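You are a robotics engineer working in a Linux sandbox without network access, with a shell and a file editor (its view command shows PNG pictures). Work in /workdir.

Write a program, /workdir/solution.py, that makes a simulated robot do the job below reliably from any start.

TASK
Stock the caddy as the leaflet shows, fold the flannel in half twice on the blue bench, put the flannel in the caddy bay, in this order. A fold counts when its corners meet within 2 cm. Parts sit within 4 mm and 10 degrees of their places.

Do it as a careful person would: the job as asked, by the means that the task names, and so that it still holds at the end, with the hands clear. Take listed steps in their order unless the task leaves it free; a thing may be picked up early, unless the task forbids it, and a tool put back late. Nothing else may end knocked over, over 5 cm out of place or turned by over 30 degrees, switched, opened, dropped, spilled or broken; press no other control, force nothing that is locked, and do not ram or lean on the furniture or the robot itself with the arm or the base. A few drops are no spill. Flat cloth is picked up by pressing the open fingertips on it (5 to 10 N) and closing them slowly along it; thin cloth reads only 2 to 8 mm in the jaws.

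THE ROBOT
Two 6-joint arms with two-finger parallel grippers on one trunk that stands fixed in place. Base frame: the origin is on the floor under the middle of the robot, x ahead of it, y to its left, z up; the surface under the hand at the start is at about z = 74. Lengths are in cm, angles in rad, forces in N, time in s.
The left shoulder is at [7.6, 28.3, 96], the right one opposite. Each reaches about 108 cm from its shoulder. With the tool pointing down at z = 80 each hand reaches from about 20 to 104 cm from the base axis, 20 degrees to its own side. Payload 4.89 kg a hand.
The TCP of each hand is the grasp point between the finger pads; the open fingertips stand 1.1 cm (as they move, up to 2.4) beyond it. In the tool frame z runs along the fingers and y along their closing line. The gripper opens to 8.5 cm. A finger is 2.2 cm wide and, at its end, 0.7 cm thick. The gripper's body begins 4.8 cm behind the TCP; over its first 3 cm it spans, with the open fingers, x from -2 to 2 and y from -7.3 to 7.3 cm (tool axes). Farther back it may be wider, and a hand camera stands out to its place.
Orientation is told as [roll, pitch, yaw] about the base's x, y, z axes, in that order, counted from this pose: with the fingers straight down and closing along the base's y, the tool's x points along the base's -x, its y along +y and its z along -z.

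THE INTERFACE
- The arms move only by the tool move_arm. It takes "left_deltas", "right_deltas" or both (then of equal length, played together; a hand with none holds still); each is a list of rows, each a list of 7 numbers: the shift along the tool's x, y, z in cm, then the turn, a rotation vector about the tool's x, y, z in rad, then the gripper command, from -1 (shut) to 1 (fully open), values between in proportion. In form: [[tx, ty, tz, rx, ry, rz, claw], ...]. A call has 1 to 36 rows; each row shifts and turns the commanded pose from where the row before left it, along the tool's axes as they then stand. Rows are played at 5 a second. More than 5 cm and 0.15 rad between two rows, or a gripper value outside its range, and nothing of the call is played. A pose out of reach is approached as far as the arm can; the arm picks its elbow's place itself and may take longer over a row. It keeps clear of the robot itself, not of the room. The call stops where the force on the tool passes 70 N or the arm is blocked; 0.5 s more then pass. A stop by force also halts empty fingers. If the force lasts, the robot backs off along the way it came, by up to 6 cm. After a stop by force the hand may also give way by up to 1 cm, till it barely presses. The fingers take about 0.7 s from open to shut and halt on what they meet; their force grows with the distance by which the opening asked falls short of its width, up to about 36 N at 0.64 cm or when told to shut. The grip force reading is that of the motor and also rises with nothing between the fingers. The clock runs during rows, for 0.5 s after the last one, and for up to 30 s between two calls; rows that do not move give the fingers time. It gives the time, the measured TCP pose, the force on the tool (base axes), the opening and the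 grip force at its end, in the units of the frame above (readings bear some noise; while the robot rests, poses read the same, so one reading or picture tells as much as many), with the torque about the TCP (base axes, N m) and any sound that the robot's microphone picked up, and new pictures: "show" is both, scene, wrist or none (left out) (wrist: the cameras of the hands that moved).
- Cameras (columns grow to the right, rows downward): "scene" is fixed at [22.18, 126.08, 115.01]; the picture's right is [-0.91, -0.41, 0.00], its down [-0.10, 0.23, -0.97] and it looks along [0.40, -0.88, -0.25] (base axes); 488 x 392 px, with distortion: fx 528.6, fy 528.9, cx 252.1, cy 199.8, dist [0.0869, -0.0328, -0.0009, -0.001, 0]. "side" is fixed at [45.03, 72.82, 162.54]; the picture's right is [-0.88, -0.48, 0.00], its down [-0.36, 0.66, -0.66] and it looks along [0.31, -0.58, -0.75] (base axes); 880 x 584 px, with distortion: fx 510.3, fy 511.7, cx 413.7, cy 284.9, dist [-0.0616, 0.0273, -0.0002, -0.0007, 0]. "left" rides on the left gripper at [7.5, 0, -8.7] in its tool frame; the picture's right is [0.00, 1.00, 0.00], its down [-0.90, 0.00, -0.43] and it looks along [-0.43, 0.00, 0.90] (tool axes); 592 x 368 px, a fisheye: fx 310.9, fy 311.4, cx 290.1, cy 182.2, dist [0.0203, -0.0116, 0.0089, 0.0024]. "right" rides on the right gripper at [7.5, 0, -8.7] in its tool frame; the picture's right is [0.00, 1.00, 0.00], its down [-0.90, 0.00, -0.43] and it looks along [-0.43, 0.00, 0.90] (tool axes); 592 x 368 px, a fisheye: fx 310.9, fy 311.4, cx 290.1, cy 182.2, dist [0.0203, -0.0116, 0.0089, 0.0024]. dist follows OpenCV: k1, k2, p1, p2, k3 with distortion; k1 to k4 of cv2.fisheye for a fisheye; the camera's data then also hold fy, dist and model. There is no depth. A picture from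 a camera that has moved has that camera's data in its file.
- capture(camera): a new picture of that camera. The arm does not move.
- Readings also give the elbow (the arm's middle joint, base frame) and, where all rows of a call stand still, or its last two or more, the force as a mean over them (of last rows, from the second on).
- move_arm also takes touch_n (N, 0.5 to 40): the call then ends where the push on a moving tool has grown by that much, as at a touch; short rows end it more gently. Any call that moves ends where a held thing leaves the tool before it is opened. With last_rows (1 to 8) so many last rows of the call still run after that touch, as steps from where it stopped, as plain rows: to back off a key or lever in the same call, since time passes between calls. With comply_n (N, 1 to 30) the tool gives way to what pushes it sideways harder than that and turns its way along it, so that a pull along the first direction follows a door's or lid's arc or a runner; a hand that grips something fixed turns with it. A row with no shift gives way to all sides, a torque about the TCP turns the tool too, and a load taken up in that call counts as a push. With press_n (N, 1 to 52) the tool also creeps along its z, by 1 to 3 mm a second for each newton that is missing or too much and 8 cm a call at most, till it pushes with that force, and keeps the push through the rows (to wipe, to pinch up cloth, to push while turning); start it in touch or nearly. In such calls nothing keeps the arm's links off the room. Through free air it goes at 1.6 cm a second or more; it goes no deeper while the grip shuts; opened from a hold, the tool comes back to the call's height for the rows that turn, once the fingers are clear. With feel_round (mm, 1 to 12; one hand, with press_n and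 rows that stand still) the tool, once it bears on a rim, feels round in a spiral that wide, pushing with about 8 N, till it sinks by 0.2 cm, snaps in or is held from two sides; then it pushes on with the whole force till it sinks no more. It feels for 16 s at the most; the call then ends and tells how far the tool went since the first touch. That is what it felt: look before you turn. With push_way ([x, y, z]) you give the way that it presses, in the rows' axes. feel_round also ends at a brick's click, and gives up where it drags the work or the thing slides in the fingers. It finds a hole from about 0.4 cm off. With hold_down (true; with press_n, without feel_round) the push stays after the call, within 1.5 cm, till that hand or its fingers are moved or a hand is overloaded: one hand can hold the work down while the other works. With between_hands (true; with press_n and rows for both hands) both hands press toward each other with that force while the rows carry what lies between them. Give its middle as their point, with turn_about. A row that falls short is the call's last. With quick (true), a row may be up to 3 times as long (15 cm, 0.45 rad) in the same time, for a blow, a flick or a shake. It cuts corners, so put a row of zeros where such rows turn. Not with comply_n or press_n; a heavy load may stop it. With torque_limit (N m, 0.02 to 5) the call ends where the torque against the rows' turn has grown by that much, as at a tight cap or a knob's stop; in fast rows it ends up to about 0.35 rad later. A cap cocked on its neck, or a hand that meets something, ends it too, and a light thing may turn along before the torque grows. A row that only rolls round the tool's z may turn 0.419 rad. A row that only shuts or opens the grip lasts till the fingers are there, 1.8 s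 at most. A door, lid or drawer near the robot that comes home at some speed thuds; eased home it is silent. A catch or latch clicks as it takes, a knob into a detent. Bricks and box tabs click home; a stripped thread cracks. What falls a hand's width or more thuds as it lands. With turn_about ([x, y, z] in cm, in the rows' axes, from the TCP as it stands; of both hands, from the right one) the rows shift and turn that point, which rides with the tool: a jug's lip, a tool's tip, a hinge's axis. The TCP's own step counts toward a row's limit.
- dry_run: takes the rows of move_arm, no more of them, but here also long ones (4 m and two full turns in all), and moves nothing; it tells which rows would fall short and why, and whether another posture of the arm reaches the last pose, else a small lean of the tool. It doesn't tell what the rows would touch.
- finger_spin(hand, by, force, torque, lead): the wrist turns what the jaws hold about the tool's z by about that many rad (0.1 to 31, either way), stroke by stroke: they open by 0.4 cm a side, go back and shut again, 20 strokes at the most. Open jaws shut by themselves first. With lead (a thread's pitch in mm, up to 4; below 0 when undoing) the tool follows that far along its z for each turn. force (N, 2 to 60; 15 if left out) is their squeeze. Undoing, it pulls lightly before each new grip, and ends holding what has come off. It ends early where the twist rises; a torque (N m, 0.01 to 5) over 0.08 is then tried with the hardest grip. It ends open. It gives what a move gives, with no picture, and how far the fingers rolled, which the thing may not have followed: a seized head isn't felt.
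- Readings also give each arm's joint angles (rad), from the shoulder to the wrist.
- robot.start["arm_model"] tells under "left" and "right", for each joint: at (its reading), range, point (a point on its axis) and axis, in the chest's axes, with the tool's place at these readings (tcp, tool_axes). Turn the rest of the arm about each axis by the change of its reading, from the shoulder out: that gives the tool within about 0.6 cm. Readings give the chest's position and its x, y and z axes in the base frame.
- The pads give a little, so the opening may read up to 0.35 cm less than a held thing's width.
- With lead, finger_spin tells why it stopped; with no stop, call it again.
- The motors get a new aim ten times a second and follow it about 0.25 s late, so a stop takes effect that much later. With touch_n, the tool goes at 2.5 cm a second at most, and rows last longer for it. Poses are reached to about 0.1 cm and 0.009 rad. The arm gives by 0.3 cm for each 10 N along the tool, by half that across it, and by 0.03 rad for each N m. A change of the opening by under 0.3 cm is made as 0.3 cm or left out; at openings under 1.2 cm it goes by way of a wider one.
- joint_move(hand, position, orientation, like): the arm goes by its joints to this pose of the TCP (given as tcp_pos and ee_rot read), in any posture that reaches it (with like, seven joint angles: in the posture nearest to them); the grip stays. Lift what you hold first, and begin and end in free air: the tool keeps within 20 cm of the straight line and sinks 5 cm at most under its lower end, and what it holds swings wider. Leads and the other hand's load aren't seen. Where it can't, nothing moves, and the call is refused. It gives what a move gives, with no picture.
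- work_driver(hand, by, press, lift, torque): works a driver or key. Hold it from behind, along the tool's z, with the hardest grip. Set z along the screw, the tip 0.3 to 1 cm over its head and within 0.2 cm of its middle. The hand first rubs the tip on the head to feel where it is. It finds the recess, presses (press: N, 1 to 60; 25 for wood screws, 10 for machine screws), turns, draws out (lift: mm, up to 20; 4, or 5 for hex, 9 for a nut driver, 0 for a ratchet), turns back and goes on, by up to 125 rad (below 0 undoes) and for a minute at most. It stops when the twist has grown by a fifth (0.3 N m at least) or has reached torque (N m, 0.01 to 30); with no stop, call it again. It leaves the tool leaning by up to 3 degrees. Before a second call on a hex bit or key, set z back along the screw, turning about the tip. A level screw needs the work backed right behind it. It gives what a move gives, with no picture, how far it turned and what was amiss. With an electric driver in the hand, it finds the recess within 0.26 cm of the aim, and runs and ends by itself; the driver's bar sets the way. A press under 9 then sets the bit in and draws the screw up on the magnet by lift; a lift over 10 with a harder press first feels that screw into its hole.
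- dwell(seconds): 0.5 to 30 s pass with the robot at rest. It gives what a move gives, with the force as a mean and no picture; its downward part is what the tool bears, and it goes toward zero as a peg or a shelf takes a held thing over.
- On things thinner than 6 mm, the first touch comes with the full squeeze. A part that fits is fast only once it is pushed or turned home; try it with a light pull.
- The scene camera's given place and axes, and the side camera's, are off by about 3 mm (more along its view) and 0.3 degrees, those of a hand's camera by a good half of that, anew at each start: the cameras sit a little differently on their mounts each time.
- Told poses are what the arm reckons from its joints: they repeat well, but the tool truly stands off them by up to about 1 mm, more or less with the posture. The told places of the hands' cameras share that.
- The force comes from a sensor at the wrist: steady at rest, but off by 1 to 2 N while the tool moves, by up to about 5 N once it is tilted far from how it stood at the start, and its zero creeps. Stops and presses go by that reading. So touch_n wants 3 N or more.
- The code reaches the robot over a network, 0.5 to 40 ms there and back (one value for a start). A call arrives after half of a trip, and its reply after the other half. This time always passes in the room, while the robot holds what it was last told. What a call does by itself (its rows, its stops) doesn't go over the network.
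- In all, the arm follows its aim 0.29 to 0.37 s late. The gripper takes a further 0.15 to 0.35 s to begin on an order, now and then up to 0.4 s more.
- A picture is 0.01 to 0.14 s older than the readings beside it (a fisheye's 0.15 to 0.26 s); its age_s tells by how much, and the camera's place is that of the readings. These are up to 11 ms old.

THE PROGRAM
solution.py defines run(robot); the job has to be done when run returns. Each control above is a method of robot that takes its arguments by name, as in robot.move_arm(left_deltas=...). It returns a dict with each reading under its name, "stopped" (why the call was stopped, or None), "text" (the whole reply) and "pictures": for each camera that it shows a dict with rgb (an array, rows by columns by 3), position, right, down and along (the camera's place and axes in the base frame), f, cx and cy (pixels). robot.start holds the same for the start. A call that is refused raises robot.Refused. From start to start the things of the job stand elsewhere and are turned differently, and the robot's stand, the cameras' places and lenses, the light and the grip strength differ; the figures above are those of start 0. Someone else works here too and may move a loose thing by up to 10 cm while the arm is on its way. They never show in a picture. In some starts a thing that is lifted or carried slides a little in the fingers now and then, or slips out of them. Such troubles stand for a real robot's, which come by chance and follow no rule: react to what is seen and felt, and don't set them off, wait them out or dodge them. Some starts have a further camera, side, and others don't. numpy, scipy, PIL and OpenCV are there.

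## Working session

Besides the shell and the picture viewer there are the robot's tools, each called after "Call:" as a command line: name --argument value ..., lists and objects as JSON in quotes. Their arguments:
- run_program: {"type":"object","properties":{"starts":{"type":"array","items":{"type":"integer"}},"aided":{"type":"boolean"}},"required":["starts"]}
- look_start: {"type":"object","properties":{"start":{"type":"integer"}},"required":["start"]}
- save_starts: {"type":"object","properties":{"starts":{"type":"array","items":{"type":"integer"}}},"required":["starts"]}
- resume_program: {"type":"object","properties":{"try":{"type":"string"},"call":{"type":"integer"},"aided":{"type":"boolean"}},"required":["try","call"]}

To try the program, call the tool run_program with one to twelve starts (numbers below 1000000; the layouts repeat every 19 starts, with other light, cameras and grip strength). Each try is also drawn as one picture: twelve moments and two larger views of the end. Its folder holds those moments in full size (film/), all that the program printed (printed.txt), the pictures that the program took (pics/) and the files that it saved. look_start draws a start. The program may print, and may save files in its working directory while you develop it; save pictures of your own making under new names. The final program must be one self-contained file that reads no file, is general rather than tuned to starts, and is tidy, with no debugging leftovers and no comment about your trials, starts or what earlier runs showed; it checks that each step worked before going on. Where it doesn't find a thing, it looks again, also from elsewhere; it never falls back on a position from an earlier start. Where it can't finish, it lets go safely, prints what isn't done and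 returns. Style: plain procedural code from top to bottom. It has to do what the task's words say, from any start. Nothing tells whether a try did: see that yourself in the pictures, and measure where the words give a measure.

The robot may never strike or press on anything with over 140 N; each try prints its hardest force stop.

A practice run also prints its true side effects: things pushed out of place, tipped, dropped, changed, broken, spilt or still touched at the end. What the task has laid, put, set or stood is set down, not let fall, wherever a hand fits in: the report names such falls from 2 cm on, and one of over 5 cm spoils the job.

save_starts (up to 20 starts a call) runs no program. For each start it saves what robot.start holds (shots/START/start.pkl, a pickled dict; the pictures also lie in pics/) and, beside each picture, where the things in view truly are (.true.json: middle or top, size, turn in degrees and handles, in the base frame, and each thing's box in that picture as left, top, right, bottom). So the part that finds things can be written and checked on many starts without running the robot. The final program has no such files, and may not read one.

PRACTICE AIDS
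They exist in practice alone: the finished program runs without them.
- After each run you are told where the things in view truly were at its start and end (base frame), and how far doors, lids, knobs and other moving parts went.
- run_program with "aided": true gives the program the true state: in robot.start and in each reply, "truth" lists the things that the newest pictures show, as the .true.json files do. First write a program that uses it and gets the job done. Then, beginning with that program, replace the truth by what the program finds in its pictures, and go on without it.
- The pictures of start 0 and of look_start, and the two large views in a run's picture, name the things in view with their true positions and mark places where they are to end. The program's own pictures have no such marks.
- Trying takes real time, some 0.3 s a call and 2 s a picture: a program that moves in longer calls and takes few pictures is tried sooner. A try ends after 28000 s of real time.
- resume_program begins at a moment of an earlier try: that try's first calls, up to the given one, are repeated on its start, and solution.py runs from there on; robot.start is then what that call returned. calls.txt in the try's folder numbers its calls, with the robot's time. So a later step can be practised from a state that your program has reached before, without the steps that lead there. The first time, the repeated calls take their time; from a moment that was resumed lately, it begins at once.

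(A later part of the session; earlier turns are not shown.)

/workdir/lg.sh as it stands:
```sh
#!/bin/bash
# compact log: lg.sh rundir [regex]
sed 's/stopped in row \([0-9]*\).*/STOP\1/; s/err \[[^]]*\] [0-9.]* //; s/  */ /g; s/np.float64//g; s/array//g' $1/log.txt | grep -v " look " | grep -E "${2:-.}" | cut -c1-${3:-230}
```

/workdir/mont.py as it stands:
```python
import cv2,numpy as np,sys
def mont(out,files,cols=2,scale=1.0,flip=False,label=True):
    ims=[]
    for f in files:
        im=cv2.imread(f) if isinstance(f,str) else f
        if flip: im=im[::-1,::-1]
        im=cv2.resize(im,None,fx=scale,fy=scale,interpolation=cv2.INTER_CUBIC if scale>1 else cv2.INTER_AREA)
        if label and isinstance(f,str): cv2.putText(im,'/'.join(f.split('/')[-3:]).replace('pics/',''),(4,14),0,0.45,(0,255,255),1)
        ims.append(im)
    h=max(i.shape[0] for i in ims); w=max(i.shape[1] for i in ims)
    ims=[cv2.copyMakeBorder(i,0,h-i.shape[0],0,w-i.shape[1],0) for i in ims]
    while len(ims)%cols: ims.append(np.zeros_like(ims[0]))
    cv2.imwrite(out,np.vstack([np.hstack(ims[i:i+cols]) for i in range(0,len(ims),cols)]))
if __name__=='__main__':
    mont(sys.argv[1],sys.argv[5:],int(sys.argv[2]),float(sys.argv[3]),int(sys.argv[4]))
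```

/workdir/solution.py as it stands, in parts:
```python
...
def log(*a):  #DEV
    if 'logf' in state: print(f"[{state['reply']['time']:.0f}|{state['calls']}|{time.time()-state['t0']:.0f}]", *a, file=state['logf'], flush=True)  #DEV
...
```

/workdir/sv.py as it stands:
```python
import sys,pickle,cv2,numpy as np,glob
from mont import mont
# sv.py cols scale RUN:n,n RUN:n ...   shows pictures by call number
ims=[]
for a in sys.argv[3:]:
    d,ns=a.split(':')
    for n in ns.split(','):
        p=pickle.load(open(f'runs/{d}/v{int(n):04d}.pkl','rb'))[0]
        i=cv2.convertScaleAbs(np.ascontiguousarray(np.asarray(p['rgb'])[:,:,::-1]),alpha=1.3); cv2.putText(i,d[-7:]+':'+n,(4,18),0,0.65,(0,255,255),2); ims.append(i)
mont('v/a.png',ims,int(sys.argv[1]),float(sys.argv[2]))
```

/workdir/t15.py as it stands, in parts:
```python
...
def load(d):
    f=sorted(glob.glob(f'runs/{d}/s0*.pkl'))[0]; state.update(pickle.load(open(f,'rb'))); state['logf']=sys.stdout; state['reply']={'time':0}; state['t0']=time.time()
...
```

```bash
cd /workdir; cat > an2.py <<'E'
import sys,re,glob,numpy as np
np.set_printoptions(precision=1,suppress=True,linewidth=200,sign=' ')
# corners in the frame of the measured end (u inward, v aside, z), at "down" and after release
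for d in sorted(glob.glob('runs/'+sys.argv[1]+'*')):
    tips={};pin={}
    for l in open(d+'/log.txt'):
        n=re.match(r'\[\d+\|(\d+)',l)
        m=re.search(r'FT (\w+) (\[\[.*?\]\]) open',l)
        if m:
            c=np.array(eval(m.group(2)))
            if m.group(1)=='down': down=c
        m=re.search(r'PINCH (\w+).* w (\S+)',l)
        if m: pin[m.group(1)]=m.group(2)
        m=re.search(r'REL down (\w+) \[(.*?)\] (\S+)',l)
        if m: tips[m.group(1)]=(np.array(m.group(2).split(),float),m.group(3))
        m=re.search(r' END \[(.*?)\] (\S+) width (\S+)',l)
        if m: e=np.array(m.group(1).split(),float); a=float(m.group(2)); w=float(m.group(3))
        if ' BOX ' in l:
            R=np.array([[np.cos(a),np.sin(a),0],[-np.sin(a),np.cos(a),0],[0,0,1]]); f=lambda p:(p-np.r_[e,74])@R.T
            print(d[-7:],n.group(1),'width',w,'tips',*[f"{h[0]}{f(t[0])} w{pin[h]}>{t[1]}" for h,t in tips.items()])
            print('    down ',*f(down)); print('    after',*f(c))
E
python3 an2.py 031
```

```text
start20 309 width 32.5 tips l[  2.4  12.3   0.8] w0.27>0.27 r[  2.3 -12.1   0.8] w0.23>0.15
    down  [  2.2  15.7   1.4] [-0.1 16.7  0.1] [  0.7 -16.5   0.7] [  2.4 -13.1   3.9]
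    after [-0.3 15.9  1.1] [-0.2 16.8  0.1] [  0.7 -16.5   0.7] [  0.3 -16.1   0.8]
start20 338 width 15.17 tips l[ 0.1 -5.   1.2] w0.15>0.15 r[ 0.1  4.5  1.3] w0.46>0.19
    down  [ 0.4 -7.5  0.5] [-0.5 -6.9  0.1] [ 12.9   3.8   3. ] [-0.4 -5.9  2.5]
    after [ 0.4 -7.5  0.6] [-0.5 -6.9  0.1] [ 13.2   3.8   2.8] [-3.9 -5.3  0.1]
start21 234 width 28.92 tips l[  2.5  10.5   0.9] w0.84>0.24 r[  2.5 -10.5   0.9] w0.21>0.21
    down  [  1.1 -13.7   0.7] [  1.2  11.6   2.3] [-1.6 14.4  1. ] [  0.1 -13.8   0.1]
    after [  1.2 -14.    1.1] [-1.2 13.   0.9] [-1.7 14.4  0.9] [  0.1 -14.    0.1]
start21 263 width 15.42 tips l[-0.1 -5.8  1.3] w0.28>0.28 r[-0.   5.1  1.3] w0.32>0.28
    down  [-0.  -6.   2.4] [ 1.5 -8.1  0.2] [-0.1 -8.   0.1] [ 0.1 -6.6  0.9]
    after [-5.6 -7.4  0.5] [ 1.5 -8.2  0.6] [-0.1 -8.1  0.1] [-2.5 -6.7  1.5]
start26 380 width 28.11 tips l[  2.5  10.    0.9] w0.29>0.29 r[ 2.4 -9.9  0.8] w0.23>0.23
    down  [-0.4 14.   0.1] [  0.6 -14.2   0.1] [  1.5 -11.2   2.9] [  0.9  12.    0.3]
    after [-0.5 13.9  0.1] [  0.1 -14.4   0.1] [  0.6 -11.5   1.8] [  0.   12.5   0.3]
start26 409 width 15.58 tips l[-0.  -5.8  1.3] w0.31>0.29 r[-0.   5.1  1.4] w0.81>0.44
    down  [-0.2 -7.5  0.1] [ 0.1 -7.1  1.1] [-0.  -7.8  0.9] [ 1.3 -7.6  0.2]
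    after [-0.2 -7.5  0.1] [-0.9 -7.4  1.5] [-3.3 -7.8  0.9] [ 1.3 -7.8  0.3]
start26 484 width 28.39 tips l[  2.4  10.2   0.8] w0.29>0.21 r[  2.4 -10.    0.8] w0.39>0.16
    down  [  0.4 -14.6   1.2] [  1.7  13.    1.3] [  0.9  13.7   1.6] [  1.6 -13.2   1.7]
    after [ -0.8 -14.6   1.3] [  1.5  13.2   1. ] [  0.6  14.    0.9] [  0.2 -13.2   0.8]
start26 513 width 16.57 tips l[-0.  -5.5  1.5] w0.44>0.31 r[-0.   6.1  1.3] w0.36>0.31
    down  [ 0.3  8.6  0.1] [-0.   7.7  1.5] [ 0.   7.4  2.4] [ 1.9  7.1  0.2]
    after [ 0.3  8.5  0.1] [ 0.   7.1  2.5] [ 0.4  7.3  3.2] [ 1.9  7.   0.2]
start29 325 width 33.08 tips l[  2.4  12.6   1. ] w0.32>0.2 r[  2.5 -12.4   0.9] w0.28>0.28
    down  [  1.9 -16.2   2.1] [  0.6 -16.9   0.5] [  0.5  16.6   0.1] [  1.4  14.8   1.9]
    after [ -0.1 -16.7   0.5] [  0.6 -16.9   0.5] [  0.5  16.6   0.1] [-0.6 15.7  0.1]
start29 354 width 15.15 tips l[ 0.1 -5.1  1.2] w0.16>0.16 r[ 0.   4.4  1.4] w0.4>0.2
    down  [ 0.  -6.3  1.1] [ 14.2   7.8   2.4] [-0.3 -6.1  0.1] [ 0.6 -7.6  0.2]
    after [-2.9 -5.7  0.9] [ 14.3   7.7   2.4] [-0.3 -6.1  0.1] [ 0.6 -7.6  0.4]
start30 426 width 28.72 tips l[  2.4  10.3   0.8] w0.23>0.23 r[  2.6 -10.4   0.8] w0.26>0.23
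    down  [  2.9 -13.1   2.5] [  2.7  12.8   3.1] [-0.2 14.3  0.1] [  0.1 -14.7   1.1]
    after [  2.6 -13.5   1.5] [-0.3 13.2  0.5] [-0.2 14.6  0.1] [  0.1 -14.7   1.1]
start30 455 width 16.83 tips l[ 0.1 -6.   1.3] w1.25>0.17 r[ 0.1  5.3  1.3] w1.75>0.26
    down  [ 7.3  3.6  0.3] [ 1.6 -8.   1.1] [ 0.2 -8.3  0.1] [-0.1 -6.9  2.8]
    after [ 7.4  3.7  0.3] [ 1.3 -8.1  1.1] [ 0.2 -8.3  0.1] [-2.1 -6.6  0.1]
start31 401 width 32.41 tips l[  2.4 -12.3   0.8] w0.28>0.24 r[  2.5  12.2   0.8] w0.32>0.28
    down  [  1.9  15.9   1.2] [  0.   15.9   0.3] [ -0.1 -16.4   0.6] [  1.2 -15.6   1.3]
    after [  0.3  15.5   0.8] [-0.1 16.   0.2] [ -0.2 -16.4   0.4] [  0.5 -15.7   0.4]
```

```bash
cd /workdir; ls runs/031_start21/*.pkl | tr '\n' ' ' | sed 's/runs.031_start21.//g'; echo; ls runs/031_start21 runs/031_start21/film; python3 -c "
import json;d=json.load(open('shots/0/pics/000_side.true.json')) if False else None
import glob;f=glob.glob('shots/0/**/*.true.json',recursive=True)[0];d=json.load(open(f));print([t for t in (d if isinstance(d,list) else d.get('things',d)) if 'flannel' in str(t)])"
```

```text
s0151.pkl s0177.pkl s0193.pkl s0209.pkl s0234.pkl s0270.pkl v0002.pkl v0003.pkl v0005.pkl v0006.pkl v0009.pkl v0011.pkl v0013.pkl v0015.pkl v0018.pkl v0020.pkl v0028.pkl v0031.pkl v0037.pkl v0039.pkl v0047.pkl v0051.pkl v0055.pkl v0057.pkl v0065.pkl v0068.pkl v0070.pkl v0084.pkl v0086.pkl v0094.pkl v0097.pkl v0103.pkl v0105.pkl v0109.pkl v0111.pkl v0115.pkl v0117.pkl v0118.pkl v0120.pkl v0121.pkl v0124.pkl v0126.pkl v0127.pkl v0129.pkl v0130.pkl v0133.pkl v0135.pkl v0136.pkl v0138.pkl v0139.pkl v0140.pkl v0144.pkl v0145.pkl v0147.pkl v0148.pkl v0150.pkl v0151.pkl v0154.pkl v0163.pkl v0165.pkl v0176.pkl v0177.pkl v0179.pkl v0180.pkl v0192.pkl v0193.pkl v0195.pkl v0196.pkl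 v0208.pkl v0209.pkl v0211.pkl v0212.pkl v0223.pkl v0224.pkl v0227.pkl v0228.pkl v0233.pkl v0234.pkl v0236.pkl v0237.pkl v0243.pkl v0244.pkl v0247.pkl v0248.pkl v0251.pkl v0252.pkl v0256.pkl v0257.pkl v0259.pkl v0260.pkl v0262.pkl v0263.pkl v0269.pkl v0270.pkl v0273.pkl v0282.pkl v0288.pkl v0296.pkl v0302.pkl v0310.pkl v0312.pkl 
runs/031_start21:
calls.txt
film
film.png
log.txt
pics
printed.txt
s0151.pkl
s0177.pkl
s0193.pkl
s0209.pkl
s0234.pkl
s0270.pkl
solution.py
v0002.pkl
v0003.pkl
v0005.pkl
v0006.pkl
v0009.pkl
v0011.pkl
v0013.pkl
v0015.pkl
v0018.pkl
v0020.pkl
v0028.pkl
v0031.pkl
v0037.pkl
v0039.pkl
v0047.pkl
v0051.pkl
v0055.pkl
v0057.pkl
v0065.pkl
v0068.pkl
v0070.pkl
v0084.pkl
v0086.pkl
v0094.pkl
v0097.pkl
v0103.pkl
v0105.pkl
v0109.pkl
v0111.pkl
v0115.pkl
v0117.pkl
v0118.pkl
v0120.pkl
v0121.pkl
v0124.pkl
v0126.pkl
v0127.pkl
v0129.pkl
v0130.pkl
v0133.pkl
v0135.pkl
v0136.pkl
v0138.pkl
v0139.pkl
v0140.pkl
v0144.pkl
v0145.pkl
v0147.pkl
v0148.pkl
v0150.pkl
v0151.pkl
v0154.pkl
v0163.pkl
v0165.pkl
v0176.pkl
v0177.pkl
v0179.pkl
v0180.pkl
v0192.pkl
v0193.pkl
v0195.pkl
v0196.pkl
v0208.pkl
v0209.pkl
v0211.pkl
v0212.pkl
v0223.pkl
v0224.pkl
v0227.pkl
v0228.pkl
v0233.pkl
v0234.pkl
v0236.pkl
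v0237.pkl
v0243.pkl
v0244.pkl
v0247.pkl
v0248.pkl
v0251.pkl
v0252.pkl
v0256.pkl
v0257.pkl
v0259.pkl
v0260.pkl
v0262.pkl
v0263.pkl
v0269.pkl
v0270.pkl
v0273.pkl
v0282.pkl
v0288.pkl
v0296.pkl
v0302.pkl
v0310.pkl
v0312.pkl

runs/031_start21/film:
00_0s.png
01_41s.png
02_89s.png
03_131s.png
04_200s.png
05_274s.png
06_387s.png
07_452s.png
08_472s.png
09_539s.png
10_615s.png
11_625s.png
[{'name': 'flannel', 'centre': [91.1, 15.1, 75.8], 'corners': [[95.9, 4.3, 76.1], [97.4, 22.6, 74.4], [80.1, 21.1, 74.1], [84.2, 7.2, 74.1]], 'top_z': 79.9, 'own_corners': [[97.4, 22.6, 74.4], [95.0, 13.3, 74.1], [95.9, 4.3, 76.1], [80.1, 21.1, 74.1]], 'lies_open': 0.28, 'box': [313, 258, 405, 341]}]
```

```bash
cd /workdir; python3 sv.py 3 0.85 031_start21:243,244,251,252,256,257,259,260,262 031_start26:502,503,506,507,509,510
```

```text
Traceback (most recent call last):
  File "/workdir/sv.py", line 8, in <module>
    p=pickle.load(open(f'runs/{d}/v{int(n):04d}.pkl','rb'))[0]
                  ~~~~^^^^^^^^^^^^^^^^^^^^^^^^^^^^^^^^^^^^
FileNotFoundError: [Errno 2] No such file or directory: 'runs/031_start26/v0503.pkl'
```

View /workdir/v/a.png

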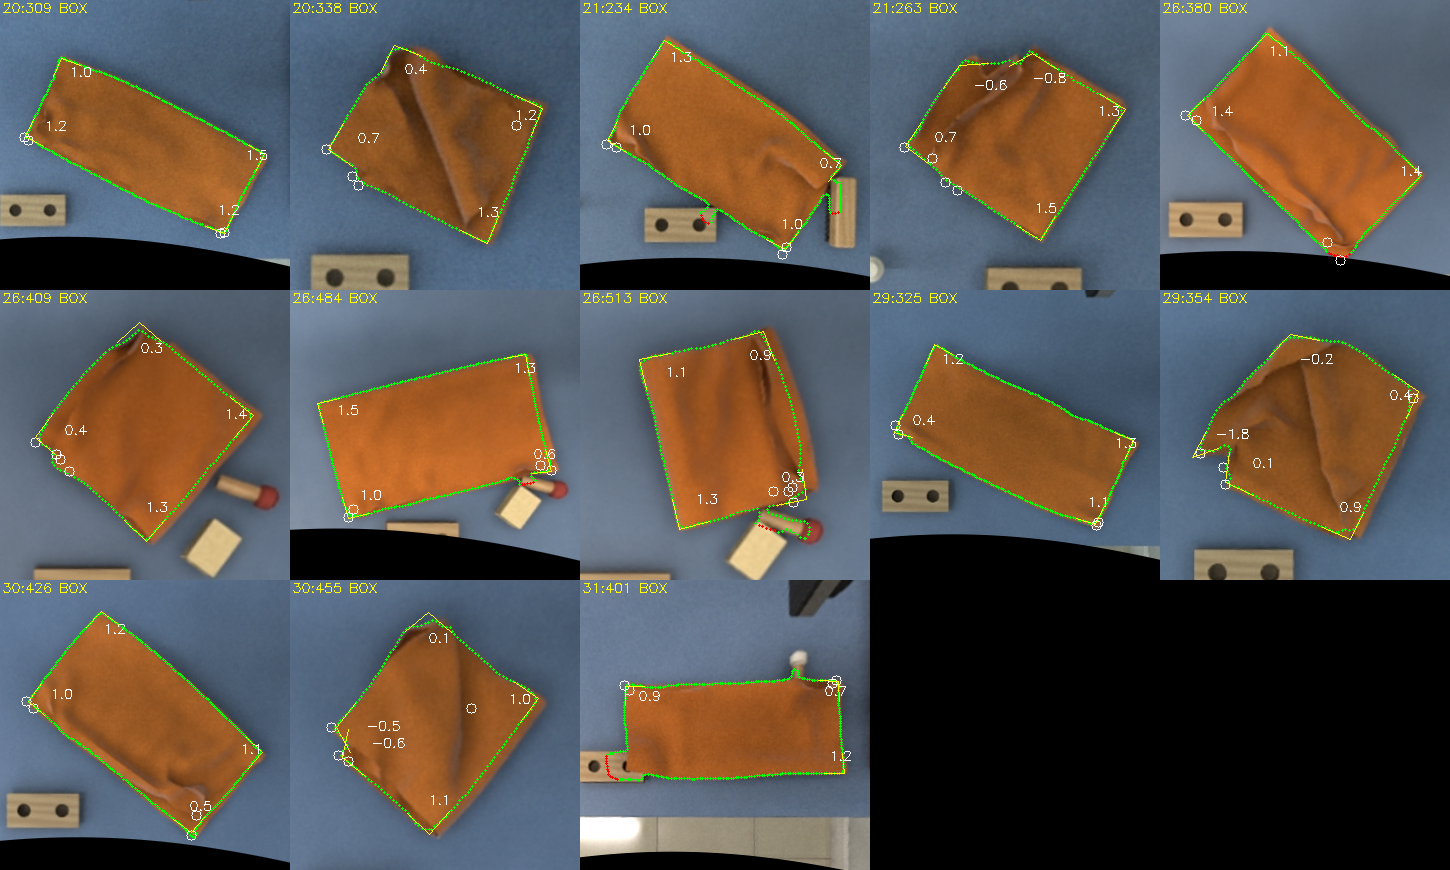

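```bash
cd /workdir; python3 sv.py 3 0.85 031_start21:243,244,247,248,251,252,256,257,259
```

```text
(no output)
```

View /workdir/v/a.png

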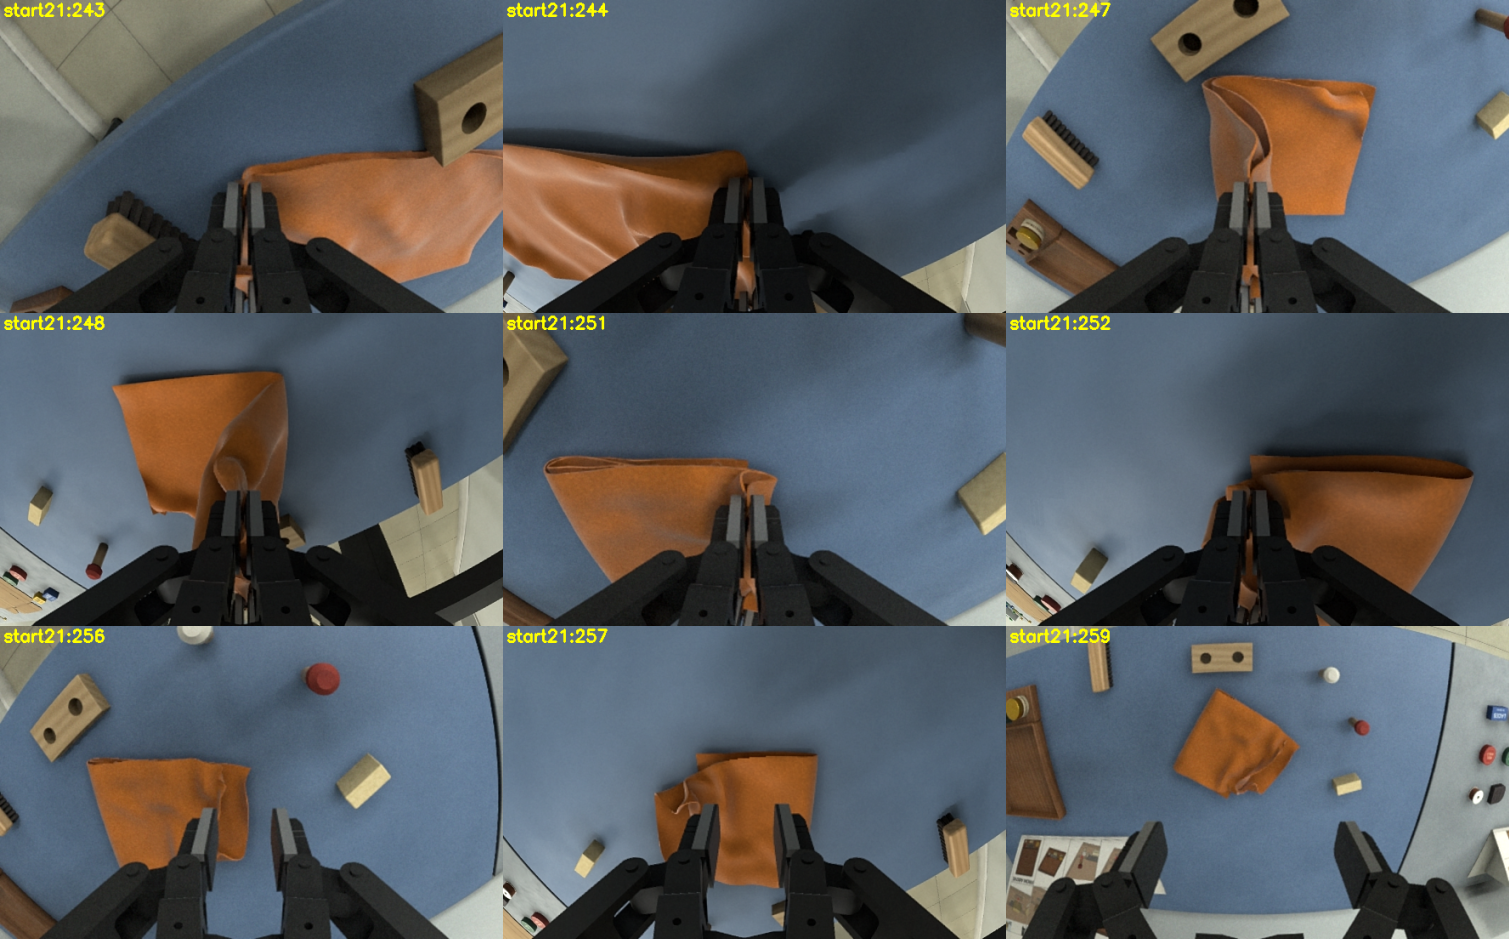

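```bash
cd /workdir; for r in 017 021 022 023; do echo == $r; ./lg.sh runs/${r}_start0 "FT|PINCH|REL" 210 | head -24; done; cat src_old4/g_fold.py | head -120
```

```text
== 017
[515|313|55] PINCH left [77.35 -5.12] 3.4 h 0.06 w 0.2 12.4 ypl [-1.47 0. -0. ]
[515|313|55] PINCH right [ 79.41 -25. ] 3.4 h 0.08 w 0.25 10.3 ypl [1.68 0. 0. ]
[522|317|80] FT hang [[98.1, 13.0, 74.2], [100.1, -14.1, 76.6], [102.7, -13.7, 77.8], [101.1, 11.8, 75.5]] open 0.1 top 92.6 sides [ 3.5 27.3 2.9 25.7] [27.3 25.9]
[527|319|103] FT laid [[93.9, 13.4, 74.3], [91.4, -15.1, 75.0], [90.7, -14.5, 76.2], [92.5, 11.9, 76.5]] open 0.49 top 76.5 sides [ 3. 28.6 1.5 26.5] [28.1 27.1]
[534|324|122] FT overview [[93.9, 13.4, 74.3], [91.4, -15.1, 75.0], [90.7, -14.5, 76.2], [92.5, 11.9, 76.5]] open 0.5 top 76.5 sides [ 3. 28.6 1.5 26.5] [28.1 27.1]
[552|328|159] PINCH right [84.49 -0.58] 3.4 h 0.14 w 0.2 18.1 ypl [-0.08 -0. -0. ]
[557|331|176] FT hang [[90.5, 13.5, 74.2], [80.8, -5.2, 75.0], [90.6, 6.8, 78.0], [85.7, 9.6, 76.3]] open 0.22 top 90.7 sides [ 6.5 21.1 15.8 5.9] [ 7.7 15.6]
[561|333|197] FT laid [[85.4, 14.1, 74.1], [80.6, -6.0, 74.1], [89.1, 1.9, 77.1], [88.4, 0.8, 78.8]] open 0.3 top 78.8 sides [14.4 20.7 12. 2.1] [13.1 11.4]
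[569|338|209] FT overview [[85.4, 14.1, 74.1], [80.6, -6.0, 74.1], [89.2, 2.1, 77.1], [88.5, 1.0, 78.8]] open 0.3 top 78.8 sides [14.3 20.7 12.2 2.1] [12.9 11.6]
[588|342|255] PINCH right [86.99 -8.68] 4.2 h 0.24 w 0.36 12.2 ypl [ 0.34 0.03 -0.08]
[593|344|274] FT lifted [[84.2, 8.4, 74.1], [82.0, -10.0, 75.0], [93.0, -0.6, 93.2], [87.6, 2.0, 92.7]] open 0.13 top 102.0 sides [20. 18.6 23.3 6. ] [22.9 22.1]
[598|347|289] FT hang [[89.4, -19.5, 74.6], [84.6, -29.8, 74.3], [93.8, -28.3, 88.4], [90.2, -24.5, 88.3]] open 0.15 top 97.8 sides [14.6 11.4 16.9 5.2] [16.9 16. ]
[602|349|306] FT trouble [[89.2, -20.4, 74.1], [84.7, -29.9, 74.1], [94.3, -41.5, 74.6], [92.6, -39.9, 76.9]] open 0.3 top 81.4 sides [20. 10.5 15.1 3.3] [21.7 13. ]
== 021
[551|328|48] PINCH right [79.39 -0.21] 5.0 h 0.53 w 0.81 5.2 ypl [-0.08 0.58 -0.05]
[551|330|50] FT pinched [[92.4, 13.5, 74.1], [89.2, -15.1, 75.0], [88.6, -14.3, 76.2], [91.0, 11.8, 76.5]] open 0.45 top 76.5 sides [ 3.3 28.8 1.6 26.2] [28.1 27. ]
[553|333|59] FT lift [[91.3, 13.6, 74.1], [88.2, -14.7, 75.0], [87.7, -14.0, 76.2], [90.1, 11.8, 76.4]] open 0.44 top 78.7 sides [ 3.2 28.5 1.5 25.9] [27.9 26.6]
[560|338|90] FT hover [[91.2, 13.6, 74.1], [88.2, -14.7, 75.0], [87.6, -13.9, 76.2], [90.0, 11.8, 76.4]] open 0.44 top 78.7 sides [ 3.2 28.5 1.6 25.8] [27.8 26.6]
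[574|343|169] FT pinched 2 [[92.2, 11.7, 74.1], [90.0, -12.5, 75.0], [89.5, -11.4, 76.5], [90.9, 9.4, 76.5]] open 0.4 top 78.7 sides [ 3.6 24.3 1.9 20.8] [23.4 22. ]
[576|346|181] FT 6 [[92.6, 10.1, 74.1], [90.8, -10.6, 75.0], [90.3, -10.0, 75.9], [91.8, 8.1, 76.3]] open 0.35 top 82.3 sides [ 3.1 20.8 1.2 18.2] [20.3 18.8]
[578|348|191] FT 16 [[91.6, 0.4, 74.2], [90.5, -1.2, 75.9], [89.8, -3.3, 77.3], [90.4, 2.6, 77.7]] open 0.08 top 90.3 sides [4.3 2.6 2.6 5.9] [5.2 4.2]
[579|350|199] FT hang [[91.3, -1.2, 74.3], [90.2, -2.6, 76.0], [89.5, -4.7, 77.6], [90.3, 1.2, 77.6]] open 0.09 top 90.4 sides [4.2 2.5 2.7 6. ] [5.1 4.1]
[582|352|225] FT laid [[89.9, -2.2, 74.1], [88.8, -1.8, 75.3], [89.1, -1.3, 76.2], [88.0, 5.2, 74.1]] open 0.19 top 78.2 sides [7.6 1.7 1.1 6.9] [2.4 7.1]
[590|357|249] FT overview [[89.9, -2.2, 74.1], [88.7, -1.8, 75.3], [88.8, -1.3, 76.2], [88.0, 5.2, 74.2]] open 0.21 top 78.1 sides [7.6 1.7 1. 6.8] [2.5 7.1]
[590|358|250] FT end [[89.9, -2.2, 74.1], [88.7, -1.8, 75.3], [88.8, -1.3, 76.2], [88.0, 5.2, 74.2]] open 0.21 top 78.1 sides [7.6 1.7 1. 6.8] [2.5 7.1]
== 022
[516|313|59] PINCH left [77.6 -5.14] 3.4 h 0.06 w 0.25 15.2 ypl [-1.47 0.01 -0. ]
[516|313|59] PINCH right [ 79.66 -24.98] 3.4 h 0.07 w 0.2 23.1 ypl [ 1.67 0.01 -0. ]
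[516|316|63] FT pinched [[62.7, -1.7, 74.1], [64.9, -31.2, 74.1], [93.6, -28.0, 76.0], [91.0, -1.7, 76.3]] open 0.88 top 76.3 sides [28.4 29.6 28.9 26.4] [40.6 39.4]
[526|319|113] FT hang [[95.5, 39.6, 77.4], [85.5, 13.1, 75.1], [83.8, 9.9, 78.5], [98.5, 31.9, 76.7]] open 0.15 top 92.3 sides [ 8.3 28.4 5. 26.5] [31.9 22.9]
[531|321|137] FT laid [[89.0, 43.5, 74.1], [79.3, 16.0, 75.2], [74.6, 14.2, 75.8], [88.2, 37.0, 76.5]] open 0.5 top 76.5 sides [ 7. 29.2 5.1 26.6] [32.7 22.8]
[540|327|151] FT overview [[89.1, 43.4, 74.1], [79.4, 16.0, 75.2], [74.6, 13.9, 75.6], [88.4, 36.9, 76.4]] open 0.51 top 76.4 sides [ 6.9 29.1 5.3 26.8] [32.9 22.8]
[540|328|152] FT trouble [[89.1, 43.4, 74.1], [79.4, 16.0, 75.2], [74.6, 13.9, 75.6], [88.4, 36.9, 76.4]] open 0.51 top 76.4 sides [ 6.9 29.1 5.3 26.8] [32.9 22.8]
== 023
[511|313|26] PINCH left [77.53 -3.45] 3.4 h 0.1 w 0.25 23.2 ypl [-1.47 0. -0. ]
[511|313|26] PINCH right [ 79.57 -26.99] 3.4 h 0.11 w 0.25 23.4 ypl [ 1.66 0.01 -0. ]
[511|314|27] FT pinched [[62.9, -1.3, 74.1], [64.8, -30.8, 74.1], [93.6, -27.9, 75.9], [91.2, -1.5, 76.3]] open 0.88 top 76.4 sides [28.4 29.6 29. 26.5] [40.7 39.5]
[513|316|35] FT 8 [[66.3, -1.0, 74.1], [67.8, -30.1, 74.1], [90.8, -28.3, 75.8], [89.3, -2.4, 76.3]] open 0.7 top 83.1 sides [23.1 29.1 23.1 25.9] [36.7 35.1]
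[516|318|45] FT 18 [[78.9, 0.1, 78.2], [80.1, -28.6, 77.5], [81.9, -28.9, 78.5], [81.4, -3.0, 78.1]] open 0.13 top 93.8 sides [ 4. 28.7 2.1 25.9] [29.2 25.6]
[519|320|54] FT taut [[76.5, -0.3, 78.3], [80.1, -28.9, 77.7], [81.7, -28.9, 78.3], [80.4, -2.7, 78.1]] open 0.09 top 94.0 sides [ 4.6 28.8 1.7 26.2] [29.1 26.2]
[522|322|67] FT turned [[77.3, 13.4, 78.0], [91.2, -11.9, 77.4], [92.7, -11.5, 78.0], [82.4, 12.4, 77.5]] open 0.1 top 93.8 sides [ 5.2 28.9 1.7 26. ] [29.3 25.8]
[524|324|81] FT hang [[90.9, 20.0, 77.0], [104.2, -5.6, 76.4], [107.0, -4.7, 77.9], [95.4, 18.6, 76.8]] open 0.1 top 92.6 sides [ 4.7 28.9 3.3 26.1] [29.5 25.8]
[530|326|108] FT laid [[84.2, 16.8, 74.1], [96.0, -8.8, 74.4], [97.1, -10.7, 76.1], [86.6, 14.1, 76.5]] open 0.51 top 76.5 sides [ 4.3 28.2 2.8 26.9] [30.4 24.8]
[538|332|131] FT overview [[84.2, 16.8, 74.1], [96.0, -8.8, 74.4], [97.1, -10.6, 76.1], [86.7, 14.1, 76.5]] open 0.52 top 76.5 sides [ 4.4 28.2 2.7 26.8] [30.4 24.8]
[562|336|209] PINCH left [90.64 2.47] 6.0 h -0.1 w 0.36 35.3 ypl [-2.74 0.13 0.06]
[562|336|209] PINCH right [80.2 -2.18] 6.0 h 0.19 w 0.36 11.4 ypl [0.41 0.39 0.17]
[562|339|213] FT pinched [[85.6, 14.8, 74.1], [94.8, -6.8, 74.3], [95.7, -8.3, 76.2], [88.4, 11.2, 76.4]] open 0.43 top 77.0 sides [ 5.1 23.5 2.6 20.8] [25.3 19.2]
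[570|342|266] FT hang [[82.1, -6.8, 75.0], [84.4, -5.8, 77.6], [86.1, -5.6, 77.4], [80.2, -6.0, 79.3]] open 0.1 top 91.2 sides [4.8 3.6 1.7 6.2] [4.8 4.5]
[575|344|309] FT laid [[77.3, -7.0, 74.1], [75.3, -5.0, 75.2], [75.5, -5.4, 76.8], [72.3, -5.5, 74.1]] open 0.24 top 77.1 sides [5.2 3. 1.7 4.2] [3.6 3.2]
[587|350|355] FT overview [[77.3, -7.0, 74.1], [75.5, -4.9, 75.1], [75.7, -5.6, 76.5], [72.3, -5.4, 74.1]] open 0.26 top 77.5 sides [5.2 2.9 1.6 4.2] [3.2 3.4]
[601|354|388] PINCH right [ 62.84 -11.33] 4.2 h 0.01 w 0.95 34.8 ypl [ 1.45 0.09 -0.01]
[601|355|389] FT pinched [[76.6, -7.3, 74.1], [74.7, -5.2, 75.1], [75.0, -5.9, 76.6], [71.7, -5.5, 74.1]] open 0.24 top 77.3 sides [5.2 3. 1.7 4.2] [3.3 3.2]
[605|357|409] FT lifted [[73.9, -13.2, 74.1], [72.8, -10.2, 75.1], [71.9, -10.3, 81.5], [66.3, -7.6, 83.1]] open 0.12 top 96.0 sides [13. 3.3 6.5 6.4] [ 8.2 10.6]
[611|360|435] FT hang [[81.8, -44.1, 74.6], [82.9, -45.9, 75.7], [87.6, -58.4, 78.7], [91.9, -55.2, 79.4]] open 0.16 top 92.3 sides [15.8 2.4 13.7 5.4] [16. 13.5]
[616|362|466] FT laid [[81.8, -44.1, 74.6], [83.3, -45.2, 74.9], [95.2, -47.8, 76.0], [91.7, -46.6, 74.6]] open 0.24 top 79.8 sides [10.2 1.9 12.2 4. ] [14. 8.5]
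[622|367|487] FT END [[81.8, -44.1, 74.6], [83.3, -45.3, 75.1], [95.3, -47.8, 75.8], [91.7, -46.6, 74.6]] open 0.26 top 79.7 sides [10.2 2. 12.3 4. ] [14. 8.5]
# ---------------------------------------------------------------- folding the flannel

def fit_box(points):
    """The rectangle that the outline follows: its middle, the way of its sides that lie nearest to y, its sizes across and along that."""
    (x, y), _, degrees = cv2.minAreaRect(points.astype(np.float32))
    along = heading(math.pi / 2 + wrap(math.radians(degrees), math.pi / 2))
    frame = np.array([-across(along), along])
    local = (points - [x, y]) @ frame.T
    half = np.abs(local).max(0)
    sides = np.array([[np.median(local[(sign * local[:, axis] > half[axis] / 2) & (np.abs(local[:, 1 - axis]) < 0.7 * half[1 - axis]), axis])
                       for sign in (-1, 1)] for axis in (0, 1)])
    return np.array([x, y]) + sides.mean(1) @ frame, along, sides[:, 1] - sides[:, 0]


def check_fold(size):
    """Looks whether the flannel lies as a neat rectangle of this size, and gives that."""
    points, _ = overview()
    middle, along, sizes = fit_box(points)
    corners = middle + box_points(*[(-side / 2, side / 2) for side in sizes], (0,))[:, :2] @ np.array([-across(along), along])
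    gaps = [np.linalg.norm(points - corner, axis=1).min() for corner in corners]
    log("BOX", middle, along, sizes, np.array(gaps))  #DEV
    if (np.abs(sizes - size).max() > 1.8 or max(gaps) > 2.5) and not state.get("lenient"):
        raise Trouble("the fold is not neat")
    return middle, along, sizes


def fold(spots, length, width, nip, press, slants):
    """Lifts the flannel at two spots of a middle line, so that its halves hang together, and lays it down like that."""
    options = []
    for pair in (spots, spots[::-1]):
        turn = wrap(math.pi / 2 - bearing(pair[0] - pair[1]))
        if abs(turn) < 1.9:
            options.append(pinch_poses({hand: (xy, across(pair[0] - pair[1])) for hand, xy in zip(HANDS, pair)},
                                       {hand: -turn - SIDE[hand] * math.pi / 2 for hand in HANDS}))
    log("fold options", [(round(c, 2), p and [np.r_[yaw_and_lean(q[1])] for q in p.values()]) for c, p in options])  #DEV
    take(min(options, key=lambda option: option[0])[1], nip, press)
    look("left"); look("right"); ft("pinched", True)  #DEV
    span, hang = span_held() - 0.2, length / 2 - nip / 2 + 0.5
    way, end = plan_lay([-heading(slant) for slant in slants], hang, width, span)
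    lay_down(side_by_side(end, span, way), lift_pair(hang, way), way, hang)
    return check_fold((length / 2, width))


def second_fold(middle, along, sizes):
    way = -across(along)
    return fold([middle - (sizes[0] / 2 - 2.6) * way, middle + (sizes[0] / 2 - 1.8) * way], sizes[1], sizes[0], 6.0, 4.5, (0.0,))


def put_in_bay(middle, along, sizes):
    """Takes the folded flannel by its last fold, which holds all its layers, and lays it in the middle of the bay."""
    park("left")
    way = -across(along)
    spot = middle - (sizes[0] / 2 - 1.3) * way
    _, poses = pinch_poses({"right": (spot, way)}, {"right": math.pi / 2})
    yaw, lean = yaw_and_lean(poses["right"][1])
    take({"right": standing(spot, 0.0, yaw, lean + 0.08 * way)}, 4.2)
    look("right"); ft("pinched")  #DEV
    length, turned = sizes[0] - 1.0, state["caddy"][2]
    bay, onward = from_caddy(state["caddy"], BAY_MIDDLE)[:2], across(heading(turned))
    carry({"right": [(spot + 3.0 * way, 5.0, yaw, 0.0), (spot + 7.0 * way, length + 7.0, yaw, 0.0)]}, step=1.5)
    ft("lifted", True)  #DEV
    carry({"right": [(bay - onward * (length / 2 + 4.0), length + 7.0, turned, -0.3 * onward)]})
    lay_down({"right": bay + onward * (length / 2 - 0.5)}, {"right": turned}, onward, length, floor=0.7, spare=3.0, tilts=(0.3, 0.45))
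    view_from_above("right", bay, 22.0)
    ft("END")  #DEV
```

```bash
cd /workdir; for r in 027 028 029 030; do echo == $r; ./lg.sh runs/${r}_start0 "FT|PINCH|BOX" 150 | tail -12; done; ls runs/027_start0/film; ls dev
```

```text
== 027
[575|350|309] FT hang [[61.1, -5.8, 75.4], [60.7, -9.0, 104.5], [60.0, -11.7, 100.7], [58.2, -11.2, 74.0]] open 0.08 top 104.5 sides [ 6.3 29.3 4.7 26
[579|352|330] FT laid [[60.9, -5.4, 74.1], [81.8, 0.0, 84.9], [78.5, -1.2, 81.8], [60.2, -9.6, 76.6]] open 0.37 top 84.9 sides [ 4.9 24.1 4.7 20.8] [1
[582|354|351] FT half [[60.9, -5.4, 74.1], [72.9, -3.7, 85.7], [70.7, -3.5, 81.3], [60.2, -9.6, 76.6]] open 0.29 top 85.7 sides [ 4.9 16.8 4.9 13. ] [
[586|358|385] FT down [[60.8, -5.4, 74.1], [63.5, -5.3, 77.9], [62.4, -3.2, 74.1], [59.9, -9.2, 76.3]] open 0.26 top 77.9 sides [4.5 4.7 4.5 6.9] [2.7
[595|366|414] FT overview [[60.8, -5.4, 74.1], [61.9, -5.3, 76.4], [62.8, -2.8, 74.1], [59.4, -9.0, 76.1]] open 0.27 top 77.4 sides [4.3 2.6 3.5 7.3] 
[595|366|414] BOX [68.34 -9.7 ] [-0.24 0.97] [16. 16.66] [3.43 3.09 0.86 1.3 ] wanted 14.43021876649031 14.804529991844934
[616|372|499] PINCH right [61.51 -6.75] 5.0 h 0.35 w 0.67 3.9 ypl [-1.33 0.08 0.02]
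[616|374|501] FT pinched [[60.1, -6.2, 74.1], [61.0, -5.7, 74.5], [61.0, -2.6, 74.1], [61.8, -8.5, 74.8]] open 0.26 top 77.9 sides [2.9 1.1 3.1 6. ] [
[618|377|516] FT raised [[59.8, -6.3, 74.1], [62.7, -6.8, 79.6], [63.0, -6.2, 74.9], [62.2, -9.7, 79.5]] open 0.24 top 80.7 sides [6.8 6.2 4.7 5.8] [3
[626|379|549] FT hang [[90.3, -47.7, 74.6], [94.5, -51.5, 96.7], [90.1, -54.0, 90.1], [93.1, -54.1, 96.9]] open 0.13 top 98.3 sides [23.4 22.8 8.3 7.4
[632|382|579] FT laid [[89.3, -47.0, 74.6], [82.5, -37.3, 75.5], [87.9, -39.7, 75.4], [81.2, -40.3, 75.7]] open 0.2 top 84.9 sides [10.6 11.9 5.9 6.7]
[640|387|613] FT END [[89.3, -47.0, 74.6], [83.7, -36.5, 74.9], [88.0, -39.7, 75.4], [82.1, -39.6, 74.7]] open 0.21 top 84.4 sides [10.3 11.9 5.4 5.9]
== 028
[565|345|73] PINCH left [ 77.43 -15.17] 3.8 h 0.47 w 0.36 35.9 ypl [0.08 0.42 0.09]
[565|345|73] PINCH right [ 88.65 -15.11] 3.8 h 0.08 w 0.36 13.3 ypl [ 0.07 -0.07 0.06]
[565|346|74] FT pinched [[74.8, 10.2, 74.8], [77.1, -15.3, 74.8], [78.2, -15.1, 74.5], [75.0, 9.3, 74.1]] open 0.45 top 76.2 sides [ 1.2 25.6 1.2 24.6
[569|350|98] FT top [[74.8, 10.2, 74.8], [76.1, -0.6, 85.7], [77.3, -0.5, 85.5], [75.0, 9.3, 74.1]] open 0.26 top 87.7 sides [ 1.2 15.4 1.2 15.2] [15.
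[569|353|103] FT trouble [[74.8, 10.2, 74.8], [76.1, -0.6, 85.7], [77.3, -0.5, 85.5], [75.0, 9.3, 74.1]] open 0.26 top 87.7 sides [ 1.2 15.4 1.2 15.2]
== 029
[570|346|84] PINCH left [63.49 26.4 ] 3.8 h 0.34 w 0.64 12.1 ypl [-0.74 0.2 -0.1 ]
[570|346|84] PINCH right [70.36 19.41] 3.8 h 0.24 w 0.84 35.7 ypl [ 2.4 -0.12 0.19]
[570|347|85] FT pinched [[80.6, 47.1, 75.2], [61.6, 27.3, 75.2], [62.9, 26.9, 74.6], [79.1, 46.3, 74.1]] open 0.45 top 76.2 sides [ 2. 27.4 1.5 25.3] 
[574|351|113] FT top [[80.7, 47.2, 75.2], [72.6, 38.6, 86.0], [73.1, 38.0, 85.3], [79.1, 46.3, 74.1]] open 0.26 top 86.8 sides [ 2.1 16. 1. 15.2] [15.
[579|355|144] FT trouble [[80.2, 47.7, 74.6], [81.5, 47.9, 76.0], [81.0, 46.6, 74.9], [78.9, 46.3, 74.1]] open 0.21 top 78.1 sides [2. 1.9 1.8 2.3] [1
== 030
[498|312|4] FT overview [[60.8, -2.1, 74.1], [63.5, -31.4, 74.1], [94.2, -27.7, 76.0], [92.7, -2.1, 76.3]] open 0.94 top 76.3 sides [32. 29.4 31. 25.6
[517|319|49] PINCH left [64.92 -3.25] 3.6 h 0.03 w 0.28 5.5 ypl [ 0.03 0.07 -0.03]
[517|319|49] PINCH right [89.89 -1.98] 3.6 h 0.04 w 0.28 6.8 ypl [ 0.05 0.07 -0.03]
[529|322|97] FT hang [[97.0, -0.4, 107.0], [97.0, 0.2, 80.4], [79.4, -24.9, 81.3], [82.3, -26.2, 108.3]] open 0.08 top 108.3 sides [29.7 26.6 30.7 27.
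[533|324|115] FT laid [[76.1, 10.0, 83.0], [94.2, 1.3, 75.1], [77.5, -23.9, 74.9], [61.4, -14.3, 84.6]] open 0.73 top 84.6 sides [28.4 21.6 30.2 21.1]
[536|326|127] FT half [[84.9, 5.5, 83.7], [94.2, 1.3, 75.1], [77.4, -23.9, 74.9], [70.3, -19.0, 85.5]] open 0.55 top 85.5 sides [28.6 13.3 30.3 13.7] 
[536|329|132] FT trouble [[84.9, 5.5, 83.6], [94.2, 1.3, 75.1], [77.4, -23.9, 74.9], [70.3, -19.0, 85.5]] open 0.55 top 85.5 sides [28.6 13.3 30.3 13.
[546|332|170] FT hang [[75.0, 51.0, 106.8], [75.4, 51.7, 80.8], [56.7, 28.7, 81.3], [57.7, 28.0, 108.2]] open 0.12 top 108.2 sides [28.8 26. 29.6 26.9
[558|337|205] FT trouble [[105.7, 30.1, 74.2], [83.0, 47.5, 74.1], [64.8, 20.0, 75.6], [88.1, 6.9, 76.2]] open 0.96 top 76.2 sides [29.2 28.6 33. 26.7
00_497s.png
01_515s.png
02_530s.png
03_533s.png
04_566s.png
05_566s.png
06_579s.png
07_582s.png
08_616s.png
09_618s.png
10_632s.png
11_640s.png
_x.py
c1.py
c2.py
c2b.py
c3b.py
clib.py
dlib.py
e1.py
e14.py
e15.py
e16.py
e17.py
e18.py
e19.py
e2.py
e20.py
e21.py
e22.py
e23.py
e24.py
e25.py
e26.py
e27.py
e3.py
flib.py
lib0.py
lib1.py
m1.py
m2.py
m3.py
p1.py
tlib.py
```

```bash
cd /workdir; ./lg.sh runs/031_start21 "." 200 | awk -F'|' '$2>=234 && $2<=256' | cut -c1-200
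```

```text
[429|234|1295] FT overview [[59.4, -7.5, 75.1], [73.2, 15.8, 74.9], [73.6, 17.2, 74.9], [58.5, -6.9, 74.1]] open 0.49 top 76.3 sides [ 1.5 27.1 1.5 28.5] [28.5 27.1]
[429|234|1295] BOX [73.24 0.85] [0.55 0.84] [15.77 29.79] [0.78 0.86 1.32 0.17] wanted 16.5 29.4
[429|234|1295] KEEP fold1 234
[429|234|1295] flip 1.84 [ 65.12 -11.64] 0.0
[436|235|1307] mv left [60.2 -7.3 82.82] ypl [-0.57 0.21 -0.06] F [0.7, 1.2, 0.2] M [22.1 -2.5 -2.7] w 3.67 0.0 
[436|235|1307] mv right [ 70.07 -13.88 82.88] ypl [ 2.56 -0.08 0.13] F [-0.8, -1.7, 1.5] M [22.8 1.9 -1.3] w 3.64 0.0 
[436|236|1309] edge shift left 0.01 0.16
[436|237|1310] edge shift right 0.14 0.23
[437|238|1315] mv left [60.33 -7.31 78.86] ypl [-0.57 0.21 -0.06] F [0.0, 1.3, -0.5] M [ 15.3 -12.4 -4. ] w 3.67 0.0 
[437|238|1315] mv right [ 70.23 -13.69 78.85] ypl [ 2.56 -0.09 0.12] F [-0.9, -1.3, 1.2] M [21.5 5.3 -0.3] w 3.6 0.1 
[440|239|1325] mv left [60.36 -7.35 76.62] ypl [-0.57 0.21 -0.06] F [0.2, 1.4, 0.8] M [19.4 -9.2 -5.7] w 3.67 0.0 STOP10
[442|240|1334] mv right [ 70.25 -13.66 76.55] ypl [ 2.56 -0.08 0.13] F [-1.3, -0.2, 1.8] M [11.7 10.4 -0.3] w 3.64 0.1 STOP11
[452|241|1380] mv left [60.45 -7.41 76.81] ypl [-0.58 0.21 -0.06] F [1.7, 0.6, 7.3] M [21.8 -9. 3. ] w 0.28 25.8 {'press_n': 7.0} 
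[452|241|1380] mv right [ 70.26 -13.64 76.66] ypl [ 2.57 -0.08 0.13] F [-1.5, 0.5, 7.4] M [22.6 5.5 -2.4] w 0.32 6.8 {'press_n': 7.0} 
[452|241|1380] PINCH left [60.95 -7.55] 3.6 h 0.28 w 0.28 25.8 ypl [-0.58 0.21 -0.06]
[452|241|1380] PINCH right [ 70.07 -13.34] 3.6 h 0.18 w 0.32 6.8 ypl [ 2.57 -0.08 0.13]
[452|242|1381] FT pinched [[60.7, -7.6, 75.5], [73.1, 14.3, 75.2], [73.8, 15.8, 74.9], [60.2, -7.2, 74.0]] open 0.46 top 76.0 sides [ 1.6 25.2 1.7 26.7] [26.8 25.1]
[452|242|1381] REL pinched left [60.95 -7.55 74.47] 0.28
[452|242|1381] REL pinched right [ 70.07 -13.34 74.29] 0.32
[456|245|1408] mv left [68.99 5.78 88.11] ypl [-0.58 0.17 -0.11] F [1.4, -0.1, 0.2] M [11.1 0.9 -2.2] w 0.28 26.1 
[456|245|1408] mv right [78.91 -0.67 88.2 ] ypl [ 2.56 -0.17 0.11] F [-1.7, -0.5, 0.8] M [18.3 6.5 2.3] w 0.28 6.0 
[456|246|1409] FT top [[69.2, 5.6, 86.8], [73.1, 14.3, 75.2], [73.8, 15.8, 74.9], [68.6, 5.9, 85.3]] open 0.26 top 87.6 sides [ 1.6 15. 1.7 15.3] [16.3 13.9]
[456|246|1409] REL top left [69.39 5.52 85.76] 0.28
[456|246|1409] REL top right [78.49 -0.41 85.85] 0.28
[456|248|1412] END [80.61 11.59] 4.144 width 15.42 n 290 2 corners [74.11 15.74] [87.11 7.44] gaps [0.13 0.13]
[460|249|1436] mv left [75.35 15.03 77.63] ypl [-0.56 0.17 -0.11] F [1.9, 0.3, 1.4] M [ 12.3 -13.8 -2.5] w 0.28 26.3 
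[460|249|1436] mv right [84.9 8.35 77.68] ypl [2.58 0. 0.22] F [-2.4, 0.0, 1.1] M [14.8 1. -1.9] w 0.28 6.2 
[460|250|1437] FT down [[75.6, 14.8, 76.4], [73.0, 14.7, 74.2], [73.9, 16.0, 74.1], [75.0, 15.1, 74.9]] open 0.24 top 76.9 sides [1.6 3.4 1.6 1.6] [3.1 2.2]
[460|250|1437] REL down left [75.76 14.77 75.28] 0.28
[460|250|1437] REL down right [84.91 8.88 75.34] 0.28
[463|253|1454] mv left [75.35 15.02 77.99] ypl [-0.56 0.17 -0.11] F [-0.2, 1.4, -0.5] M [ 17.4 -17.9 -0.5] w 2.8 0.1 
[463|253|1454] mv right [84.93 8.29 78.13] ypl [2.58 0.01 0.22] F [-0.4, -1.1, 0.4] M [16.3 -2.2 -1.4] w 2.8 0.0 
[464|254|1459] mv left [74.83 15.39 81.99] ypl [-0.56 0.17 -0.11] F [0.5, 1.0, -0.4] M [16.8 -5.6 -0.4] w 2.8 0.1 
[464|254|1459] mv right [84.87 7.6 82.01] ypl [2.58 0.01 0.22] F [-0.7, -1.2, 0.5] M [18.1 0.7 -0.1] w 2.8 0.0 
[465|255|1463] mv left [75.31 21.17 89.41] ypl [-0.56 -0. -0. ] F [1.1, 0.6, -0.5] M [17.3 6.8 -1. ] w 2.8 0.1 
[465|255|1463] mv right [84.69 2.04 89.37] ypl [2.58 0.05 0.04] F [-0.6, -0.7, 0.6] M [11.3 4.6 -2. ] w 2.8 0.0 
```

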